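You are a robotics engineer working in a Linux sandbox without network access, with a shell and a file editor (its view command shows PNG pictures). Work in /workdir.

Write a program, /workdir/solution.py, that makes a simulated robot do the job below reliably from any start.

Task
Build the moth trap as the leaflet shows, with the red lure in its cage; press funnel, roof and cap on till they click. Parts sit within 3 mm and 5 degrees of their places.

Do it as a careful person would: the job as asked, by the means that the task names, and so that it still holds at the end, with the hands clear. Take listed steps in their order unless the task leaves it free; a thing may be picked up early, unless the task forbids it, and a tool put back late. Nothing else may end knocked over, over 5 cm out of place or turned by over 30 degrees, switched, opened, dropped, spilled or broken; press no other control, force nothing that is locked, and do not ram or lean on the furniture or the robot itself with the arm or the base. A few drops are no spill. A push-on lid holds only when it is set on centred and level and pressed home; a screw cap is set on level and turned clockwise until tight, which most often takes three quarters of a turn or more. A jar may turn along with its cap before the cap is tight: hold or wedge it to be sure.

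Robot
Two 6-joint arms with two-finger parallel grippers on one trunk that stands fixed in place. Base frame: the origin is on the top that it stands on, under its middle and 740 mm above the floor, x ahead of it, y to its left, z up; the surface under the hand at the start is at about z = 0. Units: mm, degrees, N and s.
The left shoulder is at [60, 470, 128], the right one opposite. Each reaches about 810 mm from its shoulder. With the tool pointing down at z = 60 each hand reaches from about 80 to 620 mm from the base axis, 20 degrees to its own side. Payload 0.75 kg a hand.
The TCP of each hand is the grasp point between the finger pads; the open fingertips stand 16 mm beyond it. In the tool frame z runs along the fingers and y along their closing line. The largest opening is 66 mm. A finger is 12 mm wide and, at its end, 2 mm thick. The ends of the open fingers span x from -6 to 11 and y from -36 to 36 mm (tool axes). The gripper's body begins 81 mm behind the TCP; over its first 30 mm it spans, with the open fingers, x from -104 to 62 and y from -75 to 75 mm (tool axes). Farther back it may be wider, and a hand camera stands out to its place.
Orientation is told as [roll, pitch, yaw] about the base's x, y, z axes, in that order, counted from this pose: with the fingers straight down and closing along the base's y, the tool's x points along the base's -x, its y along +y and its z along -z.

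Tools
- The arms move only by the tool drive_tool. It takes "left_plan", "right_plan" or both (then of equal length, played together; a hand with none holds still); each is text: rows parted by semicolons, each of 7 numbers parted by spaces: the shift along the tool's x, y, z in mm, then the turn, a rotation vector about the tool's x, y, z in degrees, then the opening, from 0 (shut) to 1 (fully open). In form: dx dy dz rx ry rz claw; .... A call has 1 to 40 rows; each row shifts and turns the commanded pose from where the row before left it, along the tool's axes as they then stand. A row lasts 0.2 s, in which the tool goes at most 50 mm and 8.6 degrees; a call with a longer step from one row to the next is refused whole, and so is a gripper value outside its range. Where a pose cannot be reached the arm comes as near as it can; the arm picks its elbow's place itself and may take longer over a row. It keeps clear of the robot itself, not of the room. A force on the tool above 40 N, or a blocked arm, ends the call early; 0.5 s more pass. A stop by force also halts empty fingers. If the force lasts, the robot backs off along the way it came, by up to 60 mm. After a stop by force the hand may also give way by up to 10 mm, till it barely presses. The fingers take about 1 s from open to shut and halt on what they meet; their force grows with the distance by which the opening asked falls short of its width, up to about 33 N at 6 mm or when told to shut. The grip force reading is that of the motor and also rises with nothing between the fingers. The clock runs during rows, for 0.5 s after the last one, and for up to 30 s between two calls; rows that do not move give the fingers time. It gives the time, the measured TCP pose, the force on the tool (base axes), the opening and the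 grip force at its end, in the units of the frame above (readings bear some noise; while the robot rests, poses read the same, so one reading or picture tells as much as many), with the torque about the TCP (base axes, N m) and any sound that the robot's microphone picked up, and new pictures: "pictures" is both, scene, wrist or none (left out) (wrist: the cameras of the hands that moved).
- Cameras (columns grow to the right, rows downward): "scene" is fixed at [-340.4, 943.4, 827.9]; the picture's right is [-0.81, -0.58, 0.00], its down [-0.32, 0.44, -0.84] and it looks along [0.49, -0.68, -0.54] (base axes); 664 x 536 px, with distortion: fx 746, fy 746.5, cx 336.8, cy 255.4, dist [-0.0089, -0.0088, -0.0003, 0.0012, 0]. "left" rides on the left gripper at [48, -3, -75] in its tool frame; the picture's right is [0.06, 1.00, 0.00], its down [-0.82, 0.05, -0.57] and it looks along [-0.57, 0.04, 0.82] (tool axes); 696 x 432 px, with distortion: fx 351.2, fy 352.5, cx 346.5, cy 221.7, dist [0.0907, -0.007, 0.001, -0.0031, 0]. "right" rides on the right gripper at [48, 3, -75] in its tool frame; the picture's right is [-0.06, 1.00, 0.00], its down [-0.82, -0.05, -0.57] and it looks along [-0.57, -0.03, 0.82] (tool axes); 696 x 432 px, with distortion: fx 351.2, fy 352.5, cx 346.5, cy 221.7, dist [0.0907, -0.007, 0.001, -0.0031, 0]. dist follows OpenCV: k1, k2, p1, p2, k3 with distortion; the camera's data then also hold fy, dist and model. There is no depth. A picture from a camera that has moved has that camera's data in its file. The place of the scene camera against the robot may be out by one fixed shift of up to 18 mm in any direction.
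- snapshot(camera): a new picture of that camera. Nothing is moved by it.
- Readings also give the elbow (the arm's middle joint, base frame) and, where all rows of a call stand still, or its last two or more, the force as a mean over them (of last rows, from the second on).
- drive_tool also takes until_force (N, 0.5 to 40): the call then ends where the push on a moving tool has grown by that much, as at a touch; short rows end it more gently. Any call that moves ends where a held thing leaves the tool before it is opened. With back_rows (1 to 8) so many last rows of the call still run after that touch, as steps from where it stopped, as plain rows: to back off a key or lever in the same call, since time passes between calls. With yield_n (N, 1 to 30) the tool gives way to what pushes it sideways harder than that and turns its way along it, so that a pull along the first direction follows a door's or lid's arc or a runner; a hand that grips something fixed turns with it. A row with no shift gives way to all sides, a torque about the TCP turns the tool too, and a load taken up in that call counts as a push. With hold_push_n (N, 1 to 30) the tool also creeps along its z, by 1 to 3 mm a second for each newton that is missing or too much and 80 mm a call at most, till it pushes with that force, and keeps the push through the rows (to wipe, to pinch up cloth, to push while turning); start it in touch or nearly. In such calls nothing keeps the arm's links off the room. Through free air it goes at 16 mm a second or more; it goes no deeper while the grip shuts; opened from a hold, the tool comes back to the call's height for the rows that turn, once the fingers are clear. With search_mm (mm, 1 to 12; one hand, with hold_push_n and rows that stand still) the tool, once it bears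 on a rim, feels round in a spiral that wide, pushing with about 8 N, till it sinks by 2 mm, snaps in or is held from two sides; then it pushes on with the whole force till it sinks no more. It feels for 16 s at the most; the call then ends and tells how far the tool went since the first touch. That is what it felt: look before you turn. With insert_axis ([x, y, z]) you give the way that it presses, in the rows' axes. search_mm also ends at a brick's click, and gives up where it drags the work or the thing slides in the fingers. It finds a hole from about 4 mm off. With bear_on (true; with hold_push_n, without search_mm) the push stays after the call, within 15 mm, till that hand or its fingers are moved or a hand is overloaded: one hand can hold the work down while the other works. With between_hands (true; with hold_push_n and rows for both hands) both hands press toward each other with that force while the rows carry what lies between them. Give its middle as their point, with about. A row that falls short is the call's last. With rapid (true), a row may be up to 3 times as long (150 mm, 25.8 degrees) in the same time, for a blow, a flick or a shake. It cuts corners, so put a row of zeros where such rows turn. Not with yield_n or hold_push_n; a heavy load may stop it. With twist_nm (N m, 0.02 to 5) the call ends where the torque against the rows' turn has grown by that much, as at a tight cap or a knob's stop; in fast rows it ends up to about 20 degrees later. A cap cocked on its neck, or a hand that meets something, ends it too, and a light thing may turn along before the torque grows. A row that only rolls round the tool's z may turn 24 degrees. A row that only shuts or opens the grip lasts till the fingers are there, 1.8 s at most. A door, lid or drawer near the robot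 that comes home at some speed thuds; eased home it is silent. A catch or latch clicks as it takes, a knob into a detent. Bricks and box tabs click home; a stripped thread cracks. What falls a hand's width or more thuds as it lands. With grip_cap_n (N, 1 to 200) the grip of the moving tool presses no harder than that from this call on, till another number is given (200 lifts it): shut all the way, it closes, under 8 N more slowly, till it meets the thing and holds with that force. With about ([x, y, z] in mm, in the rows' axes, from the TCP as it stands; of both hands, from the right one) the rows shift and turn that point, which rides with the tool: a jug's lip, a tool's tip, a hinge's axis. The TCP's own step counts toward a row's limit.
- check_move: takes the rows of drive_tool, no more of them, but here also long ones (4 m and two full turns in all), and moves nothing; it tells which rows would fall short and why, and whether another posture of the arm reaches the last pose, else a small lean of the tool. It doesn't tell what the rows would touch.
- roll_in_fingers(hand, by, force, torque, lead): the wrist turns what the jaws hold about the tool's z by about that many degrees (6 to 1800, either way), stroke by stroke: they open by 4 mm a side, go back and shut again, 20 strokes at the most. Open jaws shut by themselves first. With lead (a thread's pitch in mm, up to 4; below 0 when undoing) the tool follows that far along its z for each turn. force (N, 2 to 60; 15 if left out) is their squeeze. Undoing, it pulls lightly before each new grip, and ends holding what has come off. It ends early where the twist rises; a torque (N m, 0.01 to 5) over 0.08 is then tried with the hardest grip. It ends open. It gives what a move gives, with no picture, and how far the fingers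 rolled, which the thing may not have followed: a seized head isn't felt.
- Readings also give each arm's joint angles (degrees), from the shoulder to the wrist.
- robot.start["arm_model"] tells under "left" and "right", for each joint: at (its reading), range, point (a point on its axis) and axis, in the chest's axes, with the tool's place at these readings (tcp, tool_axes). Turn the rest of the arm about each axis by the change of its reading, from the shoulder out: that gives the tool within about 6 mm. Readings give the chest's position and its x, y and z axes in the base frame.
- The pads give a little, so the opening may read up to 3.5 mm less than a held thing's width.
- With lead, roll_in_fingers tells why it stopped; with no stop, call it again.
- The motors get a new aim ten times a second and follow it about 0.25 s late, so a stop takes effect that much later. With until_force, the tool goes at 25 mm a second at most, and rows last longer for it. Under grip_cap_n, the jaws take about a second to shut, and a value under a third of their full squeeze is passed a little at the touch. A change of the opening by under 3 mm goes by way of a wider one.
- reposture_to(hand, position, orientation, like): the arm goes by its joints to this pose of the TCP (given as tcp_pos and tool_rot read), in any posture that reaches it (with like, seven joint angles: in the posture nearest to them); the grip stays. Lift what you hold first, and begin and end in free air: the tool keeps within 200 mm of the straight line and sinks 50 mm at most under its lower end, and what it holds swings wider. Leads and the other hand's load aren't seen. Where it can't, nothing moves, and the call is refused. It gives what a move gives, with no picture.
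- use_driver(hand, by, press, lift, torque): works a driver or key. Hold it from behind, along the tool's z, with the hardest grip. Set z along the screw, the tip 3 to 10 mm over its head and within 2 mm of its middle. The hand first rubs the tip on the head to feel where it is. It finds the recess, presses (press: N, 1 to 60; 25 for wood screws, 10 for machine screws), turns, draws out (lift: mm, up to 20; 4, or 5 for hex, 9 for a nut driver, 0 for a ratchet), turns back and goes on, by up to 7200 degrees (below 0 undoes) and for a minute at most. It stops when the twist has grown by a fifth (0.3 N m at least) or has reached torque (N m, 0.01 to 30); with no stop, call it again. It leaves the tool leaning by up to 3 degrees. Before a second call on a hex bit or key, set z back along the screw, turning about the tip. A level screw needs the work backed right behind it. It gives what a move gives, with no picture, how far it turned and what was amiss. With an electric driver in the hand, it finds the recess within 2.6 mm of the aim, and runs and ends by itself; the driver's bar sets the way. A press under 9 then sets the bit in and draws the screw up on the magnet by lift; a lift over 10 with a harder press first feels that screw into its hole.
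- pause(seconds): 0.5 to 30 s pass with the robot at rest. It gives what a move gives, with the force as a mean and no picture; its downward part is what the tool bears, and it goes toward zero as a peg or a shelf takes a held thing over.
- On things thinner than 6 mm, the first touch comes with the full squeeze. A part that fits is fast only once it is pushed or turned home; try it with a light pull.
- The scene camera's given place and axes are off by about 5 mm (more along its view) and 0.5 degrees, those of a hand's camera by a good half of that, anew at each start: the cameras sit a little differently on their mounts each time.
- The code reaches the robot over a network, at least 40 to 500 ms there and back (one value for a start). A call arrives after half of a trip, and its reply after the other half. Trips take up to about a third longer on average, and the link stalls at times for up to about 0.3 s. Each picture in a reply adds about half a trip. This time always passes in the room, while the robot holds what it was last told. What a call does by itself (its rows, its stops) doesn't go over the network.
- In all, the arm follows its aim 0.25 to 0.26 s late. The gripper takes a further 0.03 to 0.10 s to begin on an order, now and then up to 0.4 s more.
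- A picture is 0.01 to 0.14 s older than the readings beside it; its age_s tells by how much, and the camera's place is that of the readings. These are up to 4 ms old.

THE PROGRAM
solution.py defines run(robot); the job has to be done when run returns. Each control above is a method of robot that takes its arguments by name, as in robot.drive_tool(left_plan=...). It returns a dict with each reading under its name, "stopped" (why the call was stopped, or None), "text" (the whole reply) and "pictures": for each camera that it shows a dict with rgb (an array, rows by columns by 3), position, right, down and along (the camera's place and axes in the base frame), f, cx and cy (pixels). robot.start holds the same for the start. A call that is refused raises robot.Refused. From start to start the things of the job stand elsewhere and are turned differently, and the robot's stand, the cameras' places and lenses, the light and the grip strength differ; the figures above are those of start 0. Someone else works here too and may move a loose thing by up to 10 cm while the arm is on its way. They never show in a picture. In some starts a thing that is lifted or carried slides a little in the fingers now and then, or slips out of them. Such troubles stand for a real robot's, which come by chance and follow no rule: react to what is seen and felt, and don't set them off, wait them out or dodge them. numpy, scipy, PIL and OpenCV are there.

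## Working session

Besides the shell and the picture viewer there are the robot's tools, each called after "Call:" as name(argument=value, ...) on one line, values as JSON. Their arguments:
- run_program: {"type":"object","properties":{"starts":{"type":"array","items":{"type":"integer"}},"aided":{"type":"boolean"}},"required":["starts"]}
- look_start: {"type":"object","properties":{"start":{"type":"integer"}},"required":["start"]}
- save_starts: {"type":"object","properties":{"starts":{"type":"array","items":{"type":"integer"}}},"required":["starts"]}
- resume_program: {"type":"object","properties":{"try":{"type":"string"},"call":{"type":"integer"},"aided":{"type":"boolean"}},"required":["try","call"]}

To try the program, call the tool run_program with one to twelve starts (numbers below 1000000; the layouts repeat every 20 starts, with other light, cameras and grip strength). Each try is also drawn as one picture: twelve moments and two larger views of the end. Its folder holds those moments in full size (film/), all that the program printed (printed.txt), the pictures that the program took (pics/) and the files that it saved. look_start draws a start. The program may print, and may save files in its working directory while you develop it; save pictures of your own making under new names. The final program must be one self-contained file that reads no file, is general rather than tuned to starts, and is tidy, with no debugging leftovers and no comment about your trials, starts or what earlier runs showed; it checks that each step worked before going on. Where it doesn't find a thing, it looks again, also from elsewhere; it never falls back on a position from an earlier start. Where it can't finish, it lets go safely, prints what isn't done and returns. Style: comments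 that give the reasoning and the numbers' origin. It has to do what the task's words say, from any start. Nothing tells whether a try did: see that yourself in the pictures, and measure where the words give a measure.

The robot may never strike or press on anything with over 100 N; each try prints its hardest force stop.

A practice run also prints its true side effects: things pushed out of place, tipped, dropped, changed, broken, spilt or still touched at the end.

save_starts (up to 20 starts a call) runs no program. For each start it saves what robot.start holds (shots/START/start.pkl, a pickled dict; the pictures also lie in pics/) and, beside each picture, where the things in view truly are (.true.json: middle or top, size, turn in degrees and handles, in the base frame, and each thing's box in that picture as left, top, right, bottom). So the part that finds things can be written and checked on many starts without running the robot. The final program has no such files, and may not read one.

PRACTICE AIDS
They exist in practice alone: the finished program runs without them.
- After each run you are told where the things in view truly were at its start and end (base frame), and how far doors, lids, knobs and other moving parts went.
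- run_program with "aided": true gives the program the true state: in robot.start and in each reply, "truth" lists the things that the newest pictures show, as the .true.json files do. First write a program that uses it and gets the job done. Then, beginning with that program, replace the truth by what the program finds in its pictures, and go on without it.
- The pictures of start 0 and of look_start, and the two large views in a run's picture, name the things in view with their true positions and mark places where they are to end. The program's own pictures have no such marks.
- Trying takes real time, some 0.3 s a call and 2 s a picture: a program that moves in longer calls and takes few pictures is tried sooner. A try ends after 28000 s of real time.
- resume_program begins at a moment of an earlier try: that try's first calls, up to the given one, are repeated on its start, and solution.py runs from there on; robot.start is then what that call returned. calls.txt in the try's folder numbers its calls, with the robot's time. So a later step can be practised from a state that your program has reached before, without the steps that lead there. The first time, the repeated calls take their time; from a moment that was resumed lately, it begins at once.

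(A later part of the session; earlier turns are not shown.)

```bash
cd /workdir; cat dev/head.txt; cat dev/final.sh dev/mk.sh dev/build.sh; cat dev/src/a_base.py
```

```text
"""Builds the moth trap: funnel onto the pot, roof onto the funnel's posts, cage into the roof,
red lure into the cage, cap onto the roof. That is the leaflet's order.

The arms' readings are off by millimetres and degrees, so nothing rests on them alone:
  - Every picture is matched against models of the parts. One filter turns these matches into the
    poses of the parts and the errors of arms and cameras (View, World).
  - Grasps and ways are planned from those poses, clear of everything else (Room, best_grasp).
  - One hand fits a part while the other looks on from the side. Each step is checked: a grip by
    the gap between the fingers, a press by its click, a seat by a picture (Job).
  - A part that has moved, slipped or fallen is looked for and taken again.
"""

#!/bin/sh
# the clean, self-contained program
cd /workdir; cat dev/head.txt dev/src/*.py | grep -v '# DEV' > solution.py; python -m py_compile solution.py && wc -l solution.py
#!/bin/sh
# builds solution.py from the sources plus an experiment tail
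cd /workdir; sh dev/build.sh; cat dev/sol.py $1 > solution.py
#!/bin/sh
cd /workdir; cat dev/src/*.py > dev/sol.py
from collections import namedtuple
from itertools import chain, islice

import cv2
import numpy as np
from scipy.spatial.distance import cdist

SIDES = ("left", "right")
X_AXIS, Y_AXIS, UP = np.eye(3)
ORIGIN = np.eye(4)


# ----------------------------------------------------------------------------
# Poses: 4 x 4 matrices, in mm; angles in degrees
# ----------------------------------------------------------------------------

def rot(vector):
    return cv2.Rodrigues(np.radians(np.asarray(vector, float)))[0]


def rotvec(matrix):
    return np.degrees(cv2.Rodrigues(np.ascontiguousarray(matrix))[0].ravel())


def pose(position=(0, 0, 0), turn=ORIGIN[:3, :3]):
    result = ORIGIN.copy()
    result[:3, :3], result[:3, 3] = turn, position
    return result


def inv(frame):
    return pose(-frame[:3, :3].T @ frame[:3, 3], frame[:3, :3].T)


def apply(frame, points):
    return np.asarray(points, float) @ frame[:3, :3].T + frame[:3, 3]


def nudged(frame, step):
    """The frame shifted by step[:3] and turned by step[3:] about its own origin (outer axes)."""
    return pose(frame[:3, 3] + step[:3], rot(step[3:]) @ frame[:3, :3])


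def between(start, end):
    """The step for which nudged(start, step) is end."""
    return np.r_[end[:3, 3] - start[:3, 3], rotvec(end[:3, :3] @ start[:3, :3].T)]


def raised(frame, height):
    return pose(frame[:3, 3] + height * UP, frame[:3, :3])


def spread_of(shift, lean, turn):
    return np.array([shift, shift, shift, lean, lean, turn], float)


def pivoted(spread, lever):
    """The covariance of a pose that shifts by these spreads and turns about a point, lever away."""
    modes = np.diag(spread)
    modes[3:, :3] = np.cross(np.radians(modes[3:, 3:]), lever)
    return modes.T @ modes


def norm(vector):
    return float(np.sqrt(np.dot(vector, vector)))


def wrap(angle, period=360):
    return (angle + period / 2) % period - period / 2


def bearing(vector):
    return float(np.degrees(np.arctan2(vector[1], vector[0])))


def outward(angle):
    return rot(angle * UP)[:, 0]


def tilt(frame):
    return float(np.degrees(np.arccos(np.clip(frame[2, 2], -1, 1))))


def ring(radius, height, count, phase=0.0):
    angle = np.radians(phase) + np.arange(count) * 2 * np.pi / count
    return np.c_[radius * np.cos(angle), radius * np.sin(angle), np.full(count, float(height))]


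def grid(*axes):
    return np.stack(np.meshgrid(*axes, indexing="ij"), -1).reshape(-1, len(axes)).astype(float)


# ----------------------------------------------------------------------------
# The parts. All are turned shapes; the figures are measured from close
# pictures, with z = 0 at the foot of the upright part.
# ----------------------------------------------------------------------------

TABLE, WHITE, YELLOW, GREEN, RED, BLACK, OTHER = range(7)


class Solid:
    """An outline of (radius, z, sharp) corners, spun about an upright axis.

    It runs outward along the underside, up the outside and back over the top.
    Corners marked sharp show as crisp circles in a picture.
    """

    def __init__(self, colour, outline, at=(0, 0, 0)):
        self.colour, self.at = colour, np.array(at, float)
        self.r, self.z, self.sharp = np.array(outline, float).T
        dr, self.dz = np.diff(self.r), np.diff(self.z)
        # The light comes from above: faces that look up are bright, those in a hole are dark.
        self.shade = (-dr - 0.3 * (self.dz < 0) * abs(self.dz)) / np.hypot(dr, self.dz)
        self.dz = np.where(self.dz == 0, 1e-3, self.dz)
        self.slope = dr / self.dz

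    def hit(self, eye, rays):
        """Where along each ray the solid is first met, and the shade of that face."""
        eye = eye - self.at
        a0, a1 = self.r[:-1] + self.slope * (eye[2] - self.z[:-1]), self.slope * rays[:, 2:]
        a = (rays[:, :2] ** 2).sum(1)[:, None] - a1 ** 2
        b = (rays[:, :2] @ eye[:2])[:, None] - a0 * a1
        with np.errstate(all="ignore"):
            root = np.sqrt(b * b - a * (eye[:2] @ eye[:2] - a0 ** 2))
            t = np.stack([(-b - root) / a, (-b + root) / a])
            along = (eye[2] + t * rays[:, 2:] - self.z[:-1]) / self.dz
            t = np.where((along >= 0) & (along <= 1) & (t > 0), t, np.inf).min(0)
        return t.min(1), self.shade[t.argmin(1)]

    def distance(self, points):
        """From the surface; below zero inside."""
        points = points - self.at
        r, z = np.hypot(points[:, :1], points[:, 1:2]) - self.r[:-1], points[:, 2:] - self.z[:-1]
        dr = np.diff(self.r)
        along = np.clip((r * dr + z * self.dz) / (dr ** 2 + self.dz ** 2), 0, 1)
        crossings = ((z / self.dz >= 0) & (z / self.dz < 1) & (r < self.slope * z)).sum(1)
        return np.hypot(r - along * dr, z - along * self.dz).min(1) * (1 - 2 * (crossings % 2))

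    def edges(self, eye, spacing):
        """Points and tangents of the sharp circles and of the side contours seen from eye."""
        points, tangents = [np.zeros((0, 3))], [np.zeros((0, 3))]
        for r, z in zip(self.r[self.sharp > 0], self.z[self.sharp > 0]):
            unit = ring(1, 0, int(np.clip(2 * np.pi * r / spacing, 12, 160)))
            points.append(r * unit + z * UP)
            tangents.append(np.cross(UP, unit))
        eye = eye - self.at
        for r, z, dz, slope in zip(self.r, self.z, self.dz, self.slope):
            cosine = (r + slope * (eye[2] - z)) / max(norm(eye[:2]), 1e-6)
            if dz > 4 and abs(cosine) < 0.97:
                rise = np.linspace(0, dz, int(np.clip(dz / spacing, 2, 30)) + 2)[1:-1, None]
                for sign in (-1, 1):
                    unit = outward(bearing(eye) + sign * np.degrees(np.arccos(cosine)))
                    points.append((r + slope * rise) * unit + (z + rise) * UP)
                    tangents.append(np.tile(slope * unit + UP, (len(rise), 1)))
        return np.vstack(points) + self.at, np.vstack(tangents)


class Shape:
    def __init__(self, *solids):
        self.solids, self.colour = solids, solids[0].colour
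        self.radius = solids[0].r.max()
        self.height = max(solid.z.max() for solid in solids)
        self.middle = self.height / 2 * UP
        self.hull = np.vstack([ring(r, z, int(6 + r / 4)) + solid.at for solid in solids
                               for r, z in zip(solid.r, solid.z) if r > 0])
        body = np.vstack([ring(r, z, 10) for r, z in zip(solids[0].r, solids[0].z) if r > 0.6 * self.radius])
        self.core = body.mean(0) + 0.8 * (body - body.mean(0))      # well inside any outline
        # On its side it lies so that its middle is lowest.
        self.rest_tilts = 0, min(range(80, 91), key=lambda angle: apply(
            self.grounded(rot(angle * Y_AXIS)), self.middle)[2]), 180

    def grounded(self, turn, spot=(0, 0)):
        """The pose with this turn in which it touches the table, its middle over the spot."""
        solid = self.solids[0]
        lowest = min((solid.z * turn[2, 2] - solid.r * norm(turn[2, :2])).min(), (self.hull @ turn[2]).min())
        return pose([*(spot[:2] - (turn @ self.middle)[:2]), -lowest], turn)

    def rests(self, tilts, bearings, floor=0.0):
        """Poses at these tilts, toward so many bearings, on a floor of that height."""
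        return [raised(self.grounded(rot(turn * UP) @ rot(angle * Y_AXIS)), floor) for angle in tilts
                for turn in np.arange(bearings if angle % 180 else 1) * 360 / bearings]

    def settled(self, place):
        """The pose in which it comes to rest from about this one: standing, lying or upside down."""
        change = min((angle - tilt(place) for angle in self.rest_tilts), key=abs)
        turn = rot(change * outward(bearing(place[:3, 2]) + 90)) @ place[:3, :3]
        return self.grounded(turn, apply(place, self.middle))

    def reversed(self, place):
        """The pose with its ends swapped."""
        return place @ pose(self.height * UP, rot(180 * Y_AXIS))

    def distance(self, balls):
        """Of the nearest ball. Beyond 25 mm the enclosing cylinder stands in for the shape."""
        beyond = np.maximum(np.c_[np.hypot(balls[:, 0], balls[:, 1]) - self.radius,
                                  abs(balls[:, 2] - self.height / 2) - self.height / 2], 0)
        away = np.hypot(*beyond.T) - balls[:, 3]
        near = balls[away < 25]
        if not len(near):
            return away.min()
        return min(25, *[(solid.distance(near[:, :3]) - near[:, 3]).min() for solid in self.solids])


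POST_CIRCLE = 57.0
POSTS = ring(POST_CIRCLE, 0, 4, 45)
SHAPES = {
    "pot": Shape(Solid(WHITE, [(0, 0, 0), (51.8, 0, 1), (63.5, 93, 0), (65.1, 93, 1), (65.1, 105, 1),
                               (60.7, 105, 1), (49, 3, 0), (0, 3, 0)])),
    "funnel": Shape(Solid(YELLOW, [(16, 0, 0), (58.4, 0, 1), (58.4, 8, 0), (65, 8, 1), (65, 35.5, 1),
                                   (51, 35.5, 1), (16, 0.9, 1), (16, 0, 0)]),
                    *[Solid(YELLOW, [(6, 35.5, 0), (6, 78, 1), (3.2, 78, 0), (3.2, 85, 0),
                                     (2, 86.8, 1), (0, 87.5, 0)], at) for at in POSTS]),
    "roof": Shape(Solid(GREEN, [(12.1, 5.6, 0), (78, 5.6, 1), (78, 12.6, 1), (21, 19.6, 1), (21, 31.7, 1),
                                (15.8, 31.7, 0), (15.8, 40, 1), (12.1, 40, 1), (12.1, 5.6, 0)]),
                  *[Solid(YELLOW, [(4.8, 15.5, 0), (4.8, 16.3, 1), (0, 16.4, 0)], at) for at in POSTS],
                  *[Solid(GREEN, [(0, 0, 0), (7, 0, 0), (7, 5.6, 0)], at) for at in POSTS]),
    "cap": Shape(Solid(WHITE, [(0, 23, 0), (17.3, 23, 0), (17.3, 0, 1), (20.9, 0, 1), (20.9, 25.5, 1),
                               (0, 25.5, 0)])),
    "cage": Shape(Solid(BLACK, [(0, 0, 0), (9.4, 0, 1), (11.4, 2, 1), (11.4, 40, 0), (15.5, 40, 1),
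                                (15.5, 42, 1), (11.4, 42, 0), (11.4, 53, 1), (9.4, 53, 1), (9.4, 2, 0), (0, 2, 0)])),
    "lure": Shape(Solid(RED, [(0, 0, 0), (6.45, 0, 1), (6.45, 21.2, 1), (0, 21.2, 0)])),
}
SMALL = ("cage", "lure", "cap")     # these fit between the fingers in any pose
MARKED = ("funnel", "roof")         # these have posts or dots, so their turn shows and matters
ON_TABLE = np.array([1, 1, 0.002, 0.002, 0.002, 1])     # there a part can only slide and turn


# ----------------------------------------------------------------------------
# The robot. Link lengths and joint ranges are those of robot.start["arm_model"].
# ----------------------------------------------------------------------------

SHOULDER = {"left": np.array([60, 470, 128.0]), "right": np.array([60, -470, 128.0])}
SENSE = {"left": -1, "right": 1}            # the arms' turning joints count in mirrored senses
UPPER_ARM, FOREARM, HAND = np.array([60, 0, 300.0]), 300.0, 200.0
JOINT_RANGE = np.array([[-175, -104, 2, -175, -105, -175], [175, 70, 178, 175, 126, 175]])
FINGERS_DOWN = np.diag([-1.0, 1, -1])
OPENING = 66.0
TIP = np.array([2.5, 0, 16.0])              # middle of the fingertips, tool frame


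def tool_pose(position, heading, lean=0.0):
    """Fingers closing level, leaning from straight down toward the heading; the camera is behind."""
    return pose(position, rot(heading * UP) @ rot(-lean * Y_AXIS) @ FINGERS_DOWN)


def forward(side, joints, stretch=(0, 0)):
    """Elbow, wrist and tool pose at these joint angles."""
    sense = SENSE[side]
    turn = rot(sense * joints[0] * UP) @ rot(joints[1] * Y_AXIS)
    elbow = SHOULDER[side] + turn @ (UPPER_ARM + stretch[0] * UP)
    turn = turn @ rot(joints[2] * Y_AXIS)
    wrist = elbow + (FOREARM + stretch[1]) * turn[:, 2]
    turn = turn @ rot(sense * joints[3] * UP) @ rot(joints[4] * Y_AXIS) @ rot(sense * joints[5] * UP)
    return elbow, wrist, pose(wrist + HAND * turn[:, 2], turn)


def inverse(side, tool):
    """Joint angles for a tool pose (elbow up, wrist bent down), or None beyond the reach."""
    reach = tool[:3, 3] - HAND * tool[:3, 2] - SHOULDER[side]
    upper, span = norm(UPPER_ARM), norm(reach)
    if not 100 < span < upper + FOREARM:
        return None
    waist = bearing(reach)
    kink = np.degrees(np.arctan2(UPPER_ARM[0], UPPER_ARM[2]))
    bend = np.degrees(np.arccos((span ** 2 - upper ** 2 - FOREARM ** 2) / (2 * upper * FOREARM)))
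    lift = np.degrees(np.arccos((span ** 2 + upper ** 2 - FOREARM ** 2) / (2 * upper * span)))
    shoulder = np.degrees(np.arctan2(norm(reach[:2]), reach[2])) - lift - kink
    rest = (rot(waist * UP) @ rot((shoulder + bend + kink) * Y_AXIS)).T @ tool[:3, :3]
    return np.array([SENSE[side] * waist, shoulder, bend + kink, SENSE[side] * bearing(rest[:, 2]),
                     tilt(rest), SENSE[side] * bearing([-rest[2, 0], rest[2, 1]])])


def rod(start, end, radius):
    """A row of balls (x, y, z, radius) that fills a capsule."""
    count = int(norm(np.subtract(end, start)) / radius) + 2
    return np.c_[np.linspace(start, end, count), np.full(count, float(radius))]


def moved(frame, balls):
    return np.c_[apply(frame, balls[:, :3]), balls[:, 3]]


# The gripper's body is the box given for it, and the wrist behind that.
GRIPPER_BODY = np.vstack([
    np.c_[grid(np.linspace(-89, 47, 7), np.linspace(-60, 60, 6), [-96, -125]), np.full(84, 16.0)],
    rod([0, 0, -140], [0, 0, -200], 45)])
# The mast between the arms leans back from its foot; each arm stands on a wide plate.
MAST = np.vstack([rod([0, 0, 10], [0, 0, 50], 55), rod([0, 0, 70], [-130, 0, 560], 28)])
ARM_FEET = {side: np.vstack([np.c_[ring(75, 0, 12) + at * [1, 1, 0], np.full(12, 32.0)],
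                             rod(at * [1, 1, 0.2], at, 65)]) for side, at in SHOULDER.items()}


def finger_balls():
    """One finger, with its pad at y = 0. It is a wedge, 2 mm thick and 11 mm wide at its tip."""
    balls = []
    for back in (2, 7, 14, 24, 37, 53, 72):
        half_thick, half_wide = min(1 + 0.19 * back, 13), 5.5 + 0.3 * back
        balls += [(TIP[0] + x, half_thick, TIP[2] - back, 1.2 * half_thick)
                  for x in np.linspace(-1, 1, 3) * (half_wide - half_thick)]
    return np.array(balls)


FINGER = finger_balls()


def hand_balls(gap):
    """Fingers and body, tool frame."""
    return np.vstack([FINGER + gap / 2 * np.eye(4)[1], (FINGER + gap / 2 * np.eye(4)[1]) * [1, -1, 1, 1],
                      GRIPPER_BODY])


def arm_balls(side, joints, tool, gap):
    """Hand, forearm and upper arm."""
    elbow, wrist, _ = forward(side, joints)
    return [moved(tool, hand_balls(gap)), rod(wrist, elbow, 38), rod(elbow, SHOULDER[side], 42)]


# The leaflet is a sheet of 420 by 300 mm that leans back by 28 degrees from the front edge of its
# foot. Its frame stands in the middle of that edge, with x pointing back.
LEAFLET_HALF_WIDTH, LEAFLET_TOP, LEAFLET_DEPTH = 210.0, np.array([141, 0, 265.0]), 193.0
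LEAFLET_DOUBT = 6.0     # it is measured more coarsely than the parts
LEAFLET_BALLS = np.vstack([rod(along * reach - 200 * Y_AXIS, along * reach + 200 * Y_AXIS, 22)
                           for reach in (LEAFLET_TOP, LEAFLET_DEPTH * X_AXIS)
                           for along in np.linspace(0.06, 0.97, 10)])


def leaflet_distance(points):
    """From the wedge that the sheet and its foot fill, in the leaflet's frame."""
    face = points @ np.cross(LEAFLET_TOP, Y_AXIS) / norm(LEAFLET_TOP)
    beyond = np.c_[np.maximum(face, points[:, 2] - LEAFLET_TOP[2]),
                   abs(points[:, 1]) - LEAFLET_HALF_WIDTH, points[:, 0] - LEAFLET_DEPTH]
    return np.linalg.norm(np.maximum(beyond, 0), axis=1) + np.minimum(beyond.max(1), 0)
```

```bash
cd /workdir; cat dev/src/b_view.py
```

```text
# ----------------------------------------------------------------------------
# One picture
# ----------------------------------------------------------------------------

# Corners of one finger (tool frame; y counts outward from the half gap), for masking it.
FINGER_HULL = np.array([(-1.7, -0.2, 16), (6, -0.2, 16), (7.9, 2.6, 16), (13.8, 13.7, -12),
                        (20, 25, -42), (31, 28, -58), (31, 3, -58), (-11.9, 2.6, -12),
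                        (-29, 6, -60), (-29, 28, -60), (20, 28, -68), (20, 3, -68)])
# The three straight edges that outline a fingertip, each running with the finger on one side.
FINGER_LINES = np.array([[(-2.5, 0, 13.8), (-11.86, 2.61, -12)],
                         [(13.78, 13.71, -12), (8.35, 3.5, 13.8)],
                         [(4.5, -0.18, 16), (-0.2, -0.19, 16)]])


class View:
    """A picture with its lens, its pixels sorted by colour and what hides the parts in it."""

    def __init__(self, camera, picture):
        self.camera = camera
        self.given = pose(picture["position"], rot(rotvec(
            np.c_[picture["right"], picture["down"], picture["along"]])))
        self.focal = np.array([picture["f"], picture.get("fy", picture["f"])])
        self.centre = np.array([picture["cx"], picture["cy"]])
        self.dist = np.array(picture.get("dist", np.zeros(5)), float)
        self.image = cv2.GaussianBlur(picture["rgb"].astype(np.float32), (0, 0), 0.7)
        self.size = np.array(self.image.shape[1::-1])
        self.pose = self.given
        self.colours = None
        self.clutter = np.full(self.image.shape[:2], np.inf, np.float32)    # depth of robot and leaflet
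        self.robot = None                                                   # where the robot may show

    def lens(self, points):
        """Pixels of points in the camera's frame; those beside or behind it land far outside."""
        ahead = points[..., 2] > 0.6 * np.hypot(points[..., 0], points[..., 1])
        x, y = np.moveaxis(points[..., :2] / np.where(ahead, points[..., 2], 1e9)[..., None], -1, 0)
        k1, k2, p1, p2, k3 = self.dist
        r2 = x * x + y * y
        gain = 1 + r2 * (k1 + r2 * (k2 + r2 * k3))
        bent = np.stack([x * gain + 2 * p1 * x * y + p2 * (r2 + 2 * x * x),
                         y * gain + 2 * p2 * x * y + p1 * (r2 + 2 * y * y)], -1)
        return np.where(ahead[..., None], bent * self.focal + self.centre, -9999.0)

    def project(self, points):
        return self.lens(apply(inv(self.pose), points))

    def depth(self, points):
        return (points - self.pose[:3, 3]) @ self.pose[:3, 2]

    def rays(self, pixels):
        """Directions in the base frame, scaled to a depth of one."""
        flat = (np.reshape(pixels, (-1, 1, 2)) - self.centre) / self.focal
        flat = cv2.undistortPoints(flat, np.eye(3), self.dist)[:, 0]
        return np.c_[flat, np.ones(len(flat))] @ self.pose[:3, :3].T

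    def on_level(self, pixels, height):
        rays = self.rays(pixels)
        return self.pose[:3, 3] + rays * (height - self.pose[2, 3]) / np.minimum(rays[:, 2:], -1e-3)

    def lookup(self, image, pixels, outside):
        index = np.rint(pixels).astype(int)
        inside = ((index >= 1) & (index < self.size - 1)).all(-1)
        index = np.clip(index, 0, self.size - 1)
        return np.where(inside, image[index[..., 1], index[..., 0]], outside)

    def covered(self, pixels, colour, depth):
        """Where robot or leaflet stand in front of this depth. Black is also lost against the robot."""
        return (self.lookup(self.clutter, pixels, 0) < depth + 25) | (
            self.lookup(self.robot, pixels, True) & (colour == BLACK))

    def evidence(self, pixels, colour, depth):
        """The pixels' colours; -1 where robot or leaflet may hide or mimic a part of this colour."""
        hidden = self.covered(pixels, colour, np.inf if colour == WHITE else depth)
        return np.where(hidden, -1, self.colour_at(pixels, colour))

    def colour_at(self, pixels, sought):
        """Seen from above, the cage's top shines as grey as white in the shade: that tells nothing."""
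        seen = self.lookup(self.colours, pixels, OTHER).astype(int)
        return np.where((seen == WHITE) & (sought == BLACK), OTHER, seen)

    def sort_colours(self, tones):
        """Sorts the pixels by colour, with the table as a grey card. tones lists how this camera has
        shown the table so far; where little of it shows, the last tone stands in.

        The scales are logarithms of colour ratios, which shadows leave alone. On the first the
        table scatters by 0.1 and white lies 0.35 below it, but only 0.15 where the table's blue
        shines on it.
        """
        red, green, blue = np.moveaxis(np.log(self.image + 4), -1, 0)
        scales = np.stack([blue - red, green - (red + blue) / 2, np.log(self.image.mean(2) + 4)], -1)
        spots = grid(*[np.arange(2, size, 5) for size in self.size])
        over_table = (abs(self.on_level(spots, 0)[:, :2] - [300, 0]) < [340, 560]).all(1)
        spots = spots[over_table & (self.lookup(self.clutter, spots, 0) == np.inf)].astype(int)
        spots = scales[spots[:, 1], spots[:, 0]]
        if not tones:       # whatever the colour cast, the table is the bluest large thing
            tones.append(np.median(spots[spots[:, 0] > np.percentile(spots[:, 0], 92) - 0.15], 0))
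        spots = spots[(abs(spots - tones[0]) < [0.18, 0.12, 0.8]).all(1)]
        if len(spots) > 150:
            tones.append(np.median(spots, 0))
        tone = tones[-1]
        bluish, greenish, light = np.moveaxis(scales - tone, -1, 0)
        reddish = red - green + tone[0] / 2 + tone[1] - 0.2
        colours = np.full(bluish.shape, OTHER, np.uint8)
        colours[(bluish > -0.12) & (abs(greenish) < 0.12)] = TABLE
        colours[(bluish < -0.15) & (bluish > -0.7) & (abs(greenish) < 0.1) & (light > -0.5)] = WHITE
        colours[(bluish > -0.75) & (abs(greenish) < 0.2)
                & ((light < -1.05) | (light < -0.5) & (bluish < -0.1))] = BLACK
        colours[(greenish > np.where(light > -0.8, 0.13, 0.2)) & (bluish > -0.6)] = GREEN
        colours[(bluish < -0.9) & (reddish > -0.05)] = YELLOW
        colours[(bluish < -0.5) & (reddish > -0.2) & (greenish > 0.12) & (light > 0)] = YELLOW     # overexposed
        colours[(bluish < -0.75) & (reddish > 0.5)] = RED
        self.colours = colours

    def hide_balls(self, balls):
        depth, pixels = self.depth(balls[:, :3]), self.project(balls[:, :3])
        layer = np.full_like(self.clutter, np.inf)
        for i in np.argsort(-depth):
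            if pixels[i, 0] > -9000 and depth[i] > balls[i, 3] + 10:
                # Toward the picture's edge a ball is drawn out; the margin covers that.
                size = balls[i, 3] * norm(balls[i, :3] - self.pose[:3, 3]) / depth[i] ** 2
                cv2.circle(layer, tuple(int(v) for v in pixels[i]),
                           int(self.focal[0] * size) + 3, float(depth[i]), -1)
        self.clutter = np.minimum(self.clutter, layer)

    def hide_fingers(self, mount, gap):
        for sign in (-1, 1):
            corners = apply(inv(mount), (FINGER_HULL + gap / 2 * Y_AXIS) * [1, sign, 1])
            flat = corners[:, :2] / np.maximum(corners[:, 2:], 1)
            outline = cv2.convexHull((flat * self.focal + self.centre).astype(np.int32))
            cv2.fillConvexPoly(self.clutter, outline, 1.0)
            cv2.polylines(self.clutter, [outline], True, 1.0, 11)

    def across(self, pixels, normals, reach):
        """Offsets, in half pixels, along the normals; the pixels there; the colour's slope there."""
        offsets = np.arange(-reach - 1, reach + 1.01, 0.5)
        spots = (pixels[:, None] + offsets[:, None] * normals[:, None]).astype(np.float32)
        values = cv2.remap(self.image, spots[..., 0], spots[..., 1], cv2.INTER_CUBIC)
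        return offsets[1:-1], spots[:, 1:-1], values[:, 2:] - values[:, :-2]


def peaks(strength, offsets, allowed=True):
    """For each row the offset of its best peak, between the samples, and whether it has one."""
    left, mid, right = strength[:, :-2], strength[:, 1:-1], strength[:, 2:]
    fine = offsets[1:-1] + 0.25 * (left - right) / np.minimum(left - 2 * mid + right, -1e-6)
    # Grain makes slopes of 1 to 2 grey levels a pixel. Of two edges the nearer is preferred.
    score = (mid * ((mid >= left) & (mid >= right) & (mid > 3)
                    & np.broadcast_to(allowed, strength.shape)[:, 1:-1])
             * np.exp(-(offsets[1:-1] / offsets[-1]) ** 2))
    best = np.arange(len(score)), score.argmax(1)
    return fine[best], score[best] > 0


def normals_at(to_pixels, points, tangents):
    pixels = to_pixels(points)
    along = to_pixels(points + 0.05 * tangents) - pixels
    along /= np.linalg.norm(along, axis=1)[:, None] + 1e-12
    return pixels, along[:, ::-1] * [1, -1]


def slopes(function, count, step=0.02):
    """The Jacobian of function at zero."""
    base = function(np.zeros(count))
    return np.stack([(function(step * unit) - base) / step for unit in np.eye(count)], -1)


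def fit_mount(view, mount, gap, step):
    """The camera's step off its given mount, from a guess and the open fingers' outline; None if unclear."""
    points = np.vstack([np.linspace(*line, count) for line, count in zip(FINGER_LINES, (14, 14, 5))])
    tangents = np.repeat(FINGER_LINES[:, 1] - FINGER_LINES[:, 0], (14, 14, 5), 0) / 20
    points = np.vstack([(points + gap / 2 * Y_AXIS) * [1, sign, 1] for sign in (1, -1)])
    tangents = np.vstack([tangents * [sign, 1, sign] for sign in (1, -1)])
    stiffness = np.diag(1 / MOUNT_SPREAD ** 2)
    for reach in (26, 20, 14, 9, 5, 3, 2):
        def to_pixels(points, extra=np.zeros(6)):
            return view.lens(apply(inv(nudged(mount, step + extra)), points))
        pixels, normals = normals_at(to_pixels, points, tangents)
        offsets, _, slope = view.across(pixels, normals, reach)
        miss, found = peaks(-slope.mean(2), offsets)
        jacobian = slopes(lambda extra: (to_pixels(points, extra) * normals).sum(1), 6)
        weighted = jacobian.T * found / (1 + (4 * miss / reach) ** 2) / 0.5 ** 2
        step = step + np.linalg.solve(weighted @ jacobian + stiffness, weighted @ miss - stiffness @ step)
    return step if (found & (abs(miss) < 0.5)).mean() > 0.8 else None


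def trace(view, pixels, places):
    """What the parts, standing at these places, show at the pixels: depth, name, colour, shade."""
    rays = view.rays(pixels)
    depth, shade = np.full(len(rays), np.inf), np.zeros(len(rays))
    names, colours = np.full(len(rays), "", "U8"), np.full(len(rays), TABLE)
    for name, place in places.items():
        shape, eye = SHAPES[name], apply(inv(place), view.pose[:3, 3])
        local = rays @ place[:3, :3]
        miss = np.linalg.norm(np.cross(shape.middle - eye, local), axis=1) / np.linalg.norm(local, axis=1)
        near = np.flatnonzero(miss < np.hypot(shape.radius, shape.height / 2))
        for solid in shape.solids if len(near) else ():
            t, face = solid.hit(eye, local[near])
            first = t < depth[near]
            index = near[first]
            depth[index], shade[index] = t[first], face[first]
            names[index], colours[index] = name, solid.colour
    return depth, names, colours, shade


def in_view(view, points, places):
    """Which of the points the picture shows, near enough for the smallest part to span 9 pixels."""
    pixels, depth = view.project(points), view.depth(points)
    return ~view.covered(pixels, BLACK, depth) & (depth < np.minimum(trace(view, pixels, places)[0], 500))


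def votes(seen, colour):
    """For pixels: 1 with the colour, -1 with another, 0 where it is hidden or unclear."""
    return (seen == colour) - 1.0 * ((seen != colour) & (seen >= 0) & (seen != OTHER))


def likely_places(view, name, rests, count):
    """Of these poses, shifted over the table, the few that best cover the part's colour and no more."""
    shape, found = SHAPES[name], []
    spacing, around = max(shape.radius / 4, 2.5), ring(1, 0, 12)[:, :2]
    seeds = 2.0 * np.argwhere(view.colours[::2, ::2] == shape.colour)[:, ::-1]
    if not len(seeds):
        return []
    centre = apply(rests[0], shape.core).mean(0)
    spots = view.on_level(seeds, centre[2])
    shows = view.evidence(seeds, shape.colour, view.depth(spots)) >= 0
    spots = spots[shows & (spots[:, 0] > -200) & (spots[:, 0] < 750) & (abs(spots[:, 1]) < 620)]
    spots = spacing * np.unique(np.rint(spots * [1, 1, 0] / spacing), axis=0)
    depth = view.depth(spots + centre[2] * UP)[:, None]
    for rest in rests:
        core = apply(rest, shape.core)
        shifts = spots - core.mean(0) * [1, 1, 0]
        pixels = view.project(core + shifts[:, None])
        middle = pixels.mean(1, keepdims=True)
        band = np.take_along_axis(pixels, (pixels @ around.T).argmax(1)[..., None], 1)
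        band = middle + 1.55 * (band - middle) + around
        inner, outer = (votes(view.evidence(at, shape.colour, depth), shape.colour).mean(1)
                        for at in (pixels, band))
        found += [(inner[i] - outer[i], pose(shifts[i]) @ rest)
                  for i in np.flatnonzero((inner > 0.3) & (outer < -0.2))]
    best = []
    for _, place in sorted(found, key=lambda item: -item[0]):
        if all(norm(place[:3, 3] - other[:3, 3]) > shape.radius or place[:3, 2] @ other[:3, 2] < 0
               for other in best):
            best.append(place)
            if len(best) == count:
                break
    return best


class Match:
    """How well a part at a place agrees with the colours in a picture.

    Inside its outline the pixels should have its colour, and in a band around it they should not.
    """

    def __init__(self, view, name, place, others):
        self.view, self.colour = view, SHAPES[name].colour
        self.depth = view.depth(apply(place, SHAPES[name].middle))
        hull = view.project(apply(place, SHAPES[name].hull))
        hull = hull[hull[:, 0] > -9000]
        self.pixels, self.inside, self.behind, self.area = np.zeros((0, 2)), np.zeros(0, bool), np.zeros(0), 1
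        if len(hull) < 6:
            return
        band = 0.08 * np.ptp(hull, axis=0).min() + 3
        low = np.maximum(hull.min(0) - band, -0.1 * view.size)
        high = np.minimum(hull.max(0) + band, 1.1 * view.size)
        if (high - low).min() < 6:
            return
        pixels = grid(*np.linspace(low, high, 30).T)
        own = trace(view, pixels, {name: place})[0]
        depth, _, colours, _ = trace(view, pixels, others)
        self.area = max(np.isfinite(own).sum(), 1)
        useful = np.where(np.isfinite(own), own < depth, colours != self.colour)
        self.pixels, self.inside, self.behind = pixels[useful], np.isfinite(own)[useful], colours[useful]

    def best_shift(self, reach):
        shift = np.zeros(2)
        while True:
            shifts = shift + reach * grid(*[np.linspace(-1, 1, 9)] * 2)
            own = votes(self.view.evidence(self.pixels + shifts[:, None], self.colour, self.depth), self.colour)
            # Hidden pixels add nothing either way, so a shift is scored by the part's colour that
            # it covers less the other colours that it covers.
            score = own[:, self.inside].sum(1) - 1e-3 * np.linalg.norm(shifts, axis=1)
            shift, reach = shifts[score.argmax()], reach / 3
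            if reach < 1.5:
                return shift

    def judge(self):
        """Shares: of the part that shows; of that in its colour; of the band in it; of the band as expected."""
        seen = self.view.evidence(self.pixels, self.colour, self.depth)
        inner, band = seen[self.inside & (seen >= 0)], ~self.inside & (seen >= 0)
        if len(inner) < 12 or band.sum() < 8:
            return 0.0, 0.0, 1.0, 0.0
        return (len(inner) / self.area, (inner == self.colour).sum() / max((inner != OTHER).sum(), 12),
                (seen[band] == self.colour).mean(), (seen == self.behind)[band].mean())


def slide_to_match(view, name, place, others, spread, reach):
    """Moves the part, in the ways its covariance allows, till it covers its colour best."""
    for _ in range(4):
        match = Match(view, name, place, others)
        if not match.inside.any():
            break
        shift = match.best_shift(reach)
        if norm(shift) < 1.5:
            break
        focus = apply(inv(place), view.pose[:3, 3] + match.depth * view.rays(
            match.pixels[match.inside].mean(0))[0])
        jacobian = slopes(lambda step: view.project(apply(nudged(place, step), focus)), 6)
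        gain = spread @ jacobian.T @ np.linalg.inv(jacobian @ spread @ jacobian.T + np.eye(2))
        place, reach = nudged(place, gain @ shift), max(reach / 2, 4)
    return place


def grain_of(view, name, place):
    """The unit for measuring edges, in pixels: one, or 0.6 mm where the part is so near that the
    pixels are finer than its model."""
    return float(np.clip(0.6 * view.focal[0] / norm(apply(place, SHAPES[name].middle) - view.pose[:3, 3]), 1, 2.5))


def visible_edges(view, name, place, others):
    """The part's edges that should show: points, tangents, colours on either side, change of shade."""
    eye, grain = apply(inv(place), view.pose[:3, 3]), grain_of(view, name, place)
    spacing = 3.5 * grain * norm(eye - SHAPES[name].middle) / view.focal[0]
    sets = [solid.edges(eye, spacing) for solid in SHAPES[name].solids]
    points, tangents = (np.vstack(part) for part in zip(*sets))
    pixels, normals = normals_at(lambda p: view.project(apply(place, p)), points, tangents)
    depth = view.depth(apply(place, points))
    keep = ~np.any([view.covered(pixels + side * normals, SHAPES[name].colour, depth) for side in (-3, 3)], 0)
    if keep.sum() < 10:
        return None
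    points, tangents, pixels, normals, depth = (a[keep] for a in (points, tangents, pixels, normals, depth))
    offsets = grain * np.array([-2, -0.3, 0.3, 2])[:, None, None]
    met, names, colours, shade = (a.reshape(4, -1) for a in trace(
        view, pixels + offsets * normals, {**others, name: place}))
    outline = colours[1] != colours[2]
    if SHAPES[name].colour == WHITE:    # it doesn't stand out from the leaflet
        outline &= (view.lookup(view.clutter, pixels, 0) == np.inf) | (colours[1:3] != TABLE).all(0)
    contrast = np.where(colours[1] != colours[2], 0, shade[2] - shade[1])
    keep = ((met[1:3].max(0) > depth - 1.5) & (met[1:3].min(0) > depth - 12) & (names[1:3] == name).any(0)
            & (colours[0] == colours[1]) & (colours[2] == colours[3])
            & (outline | (abs(contrast) > 0.25) & (shade[0] == shade[1]) & (shade[2] == shade[3])))
    return points[keep], tangents[keep], colours[1:3, keep], contrast[keep]


# For a further step from the fitted pose, rows @ step = values + unit noise. Of the model's edge
# points a share was met; support is the number of those met less the number of those missed.
Fit = namedtuple("Fit", "pose rows values share support")


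def fit_edges(view, name, place, others, spread, coarseness=1):
    """Fits the part to the edges in the picture, held only loosely by the covariance spread.

    A coarser fit reaches farther for its edges. Returns a Fit, or None.
    """
    step = np.zeros(7)      # the pose, and how many pixels too fat the outline shows
    stiffness = np.zeros((7, 7))
    stiffness[:6, :6], stiffness[6, 6] = np.linalg.inv(spread), 1 / 0.15 ** 2
    own, grain = SHAPES[name].colour, coarseness * grain_of(view, name, place)
    for turn, reach in enumerate((9, 7, 5, 4, 3, 2.5, 2, 2)):
        fitted = nudged(place, step[:6])
        if turn in (0, 4):
            edges = visible_edges(view, name, fitted, others)
            if edges is None or len(edges[0]) < 10:
                return None
            points, tangents, sides, contrast = edges
        pixels, normals = normals_at(lambda p: view.project(apply(fitted, p)), points, tangents)
        offsets, spots, slope = view.across(pixels, grain * normals, reach)
        before, after = (view.colour_at(spots + side * grain * normals[:, None], own) for side in (-2, 2))
        # An outline must have the part's colour on its own side only; an edge within the part
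        # must, while that is upright, grow lighter toward the face that looks up more.
        inward = (sides[1] == own) * 1.0 - (sides[0] == own)
        inner, outer = np.where(inward[:, None] > 0, (after, before), (before, after))
        allowed = np.where(inward[:, None] != 0, ((inner == own) | (inner == OTHER)) & (outer != own),
                           (inner != TABLE) & (outer != TABLE))
        strength = np.where(inward[:, None] != 0, np.linalg.norm(slope, axis=2) / np.sqrt(3),
                            slope.mean(2) * np.sign(contrast)[:, None] if tilt(place) < 45
                            else abs(slope.mean(2)))
        miss, found = peaks(strength, offsets, allowed)
        miss = miss + inward * step[6]
        jacobian = np.c_[slopes(lambda extra: (view.project(apply(nudged(fitted, extra), points))
                                               * normals).sum(1) / grain, 6), -inward]
        noise = np.where(inward != 0, 0.45, 0.8)
        weighted = jacobian.T * found / (1 + (4 * miss / reach) ** 2) / noise ** 2
        information, pull = weighted @ jacobian, weighted @ miss
        step += np.linalg.solve(information + stiffness, pull - stiffness @ step)
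    fat = information[:6, 6] / (information[6, 6] + stiffness[6, 6])
    pull = pull[:6] - fat * (pull[6] - stiffness[6, 6] * step[6])
    weights, axes = np.linalg.eigh(information[:6, :6] - np.outer(fat, information[6, :6]))
    root, axes = np.sqrt(weights[weights > 1e-3]), axes.T[weights > 1e-3]
    met = found & (abs(miss) < 1)
    if met.sum() < 10:
        return None
    return Fit(fitted, root[:, None] * axes, axes @ pull / root, np.average(met, weights=noise ** -2),
               met.sum() - (~met).sum())


def best_turn(view, name, place):
    """The place with the turn at which the funnel's posts or the roof's dots lie on yellow."""
    if name not in MARKED:
        return place, np.inf
    marks = np.vstack([POSTS + z * UP for z in (range(45, 86, 4) if name == "funnel" else [15])])
    body, scores = SHAPES[name].solids[0], []
    eye = apply(inv(place), view.pose[:3, 3])
    for turn in range(90):
        points = marks @ rot(turn * UP).T
        pixels = view.project(apply(place, points))
        telling = view.lookup(view.clutter, pixels, 0) > view.depth(apply(place, points))
        if name == "funnel":    # posts tell only where they stand out from the body
            telling &= np.isinf(body.hit(eye, points - eye)[0])
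        yellow = view.lookup(view.colours, pixels[telling], OTHER) == YELLOW
        scores.append(yellow.sum() - 0.5 * (~yellow).sum() * (name == "funnel"))
    smooth = sum(np.roll(scores, shift) * (4 - abs(shift)) for shift in range(-3, 4)) / 16
    return place @ pose(turn=rot(float(smooth.argmax()) * UP)), smooth.max() / (4 if name == "funnel" else 1)


def wrong_way_up(view, name, place, others):
    """Whether the picture clearly shows a cap or a cage the other way round."""
    shape = SHAPES[name]
    if name == "cage":      # its collar is near one end
        spread = pivoted(spread_of(3, 10, 10), -place[:3, :3] @ shape.middle)
        this, that = (fit_edges(view, name, at, others, spread) for at in (place, shape.reversed(place)))
        return bool(this and that) and that.share > max(this.share + 0.1, 0.7)
    # The cap's outline is the same either way. Its mouth is half as bright as its rim; its top as bright.
    eye = apply(inv(place), view.pose[:3, 3])
    height = shape.height * (eye[2] > shape.height / 2)
    if abs(eye[2] - height) < 0.35 * norm(eye) or norm(eye) > 0.9 * view.focal[0]:
        return False
    greys = []
    for points in (np.vstack([ring(radius, height, 8) for radius in (4, 8, 12)]), ring(19.1, height, 24)):
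        points = apply(place, points)
        pixels, depth = view.project(points), view.depth(points)
        shows = ~view.covered(pixels, WHITE, depth) & (depth < trace(view, pixels, others)[0])
        greys.append(view.lookup(view.image.mean(2), pixels[shows], 0))
    if min(map(len, greys)) < 8:
        return False
    ratio = np.median(greys[0]) / np.median(greys[1])
    return ratio < 0.7 if height else ratio > 0.92


def try_place(view, name, place, others, askew):
    """The fit from a place where a part might be, or None if the picture speaks against it.

    Unless it lies askew, it only slides and turns. Free in all ways, an outline also fits what it
    shouldn't, so more is asked of it then.
    """
    shape = SHAPES[name]
    spread = (pivoted(spread_of(20, 15, 15), -place[:3, :3] @ shape.middle) if askew
              else np.diag((spread_of(30, 1, 8) * ON_TABLE) ** 2))
    if not askew:
        reach = 0.4 * shape.radius * view.focal[0] / view.depth(place[:3, 3])
        place = slide_to_match(view, name, place, others, spread, reach)
    for coarseness in (3, 2, 1) if askew else (1,):
        place, marks = best_turn(view, name, place)
        fit = fit_edges(view, name, place, others, spread + np.eye(6), coarseness)
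        if fit is None:
            return None
        place = fit.pose
    shown, agrees, spills, backdrop = Match(view, name, place, others).judge()
    view.tried = getattr(view, 'tried', []) + [(name, askew, fit.support, np.round([fit.share, marks, shown, agrees, spills, backdrop], 2), apply(place, shape.middle).round(), round(tilt(place)))]  # DEV
    plausible = fit.share > 0.6 and marks > 1.2 and shown > 0.4 and agrees > 0.8 and spills < 0.25 and backdrop > 0.55
    certain = fit.share > 0.8 and agrees > 0.93 and fit.support > shape.radius
    return fit if plausible and (certain or not askew) else None


def find_leaflet(views, places):
    """The leaflet's frame: where its face covers the most paper and the least else."""
    worths = []
    for view in views:
        worth = np.where(view.colours == TABLE, -1.0, np.where(view.colours == OTHER, -0.7, 1))
        explained = np.isfinite(view.clutter).astype(np.uint8)
        for name, place in places.items():
            outline = view.project(apply(place, SHAPES[name].hull))
            if (outline > -9000).all():
                cv2.fillConvexPoly(explained, cv2.convexHull(outline.astype(np.int32)), 1)
        worths.append(cv2.GaussianBlur(worth * (1 - explained), (0, 0), 4))
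    best, score = np.array([425.0, 0, 0]), None     # it stands ahead and faces the robot
    for reach, counts, cells in (([275, 600, 24], (19, 31, 7), 6), ([40, 50, 8], (7, 7, 7), 16),
                                 ([10, 12, 2], (5, 5, 5), 20)):
        across, rise = (grid(range(cells), range(cells)).T + 0.5) / cells
        face = np.outer(2 * across - 1, Y_AXIS) * LEAFLET_HALF_WIDTH + np.outer(rise, LEAFLET_TOP)
        frames = [pose([x, y, 0], rot(turn * UP)) for x, y, turn in
                  best + grid(*[np.linspace(-r, r, count) for r, count in zip(reach, counts)])]
        spots = np.array([apply(frame, face) for frame in frames])
        normals = np.array(frames)[:, :3, :3] @ np.cross(LEAFLET_TOP, Y_AXIS) * 2 * LEAFLET_HALF_WIDTH
        score = np.zeros(len(frames))
        for view, worth in zip(views, worths):
            facing = np.maximum(((view.pose[:3, 3] - spots) * normals[:, None]).sum(2), 0)
            area = facing / np.maximum(view.depth(spots), 250) ** 3     # of the face, as an angle
            score += (view.lookup(worth, view.project(spots), 0) * area).mean(1)
        frame = frames[score.argmax()]
        best = np.r_[frame[:2, 3], bearing(frame[:3, 0])]
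    return frame
```

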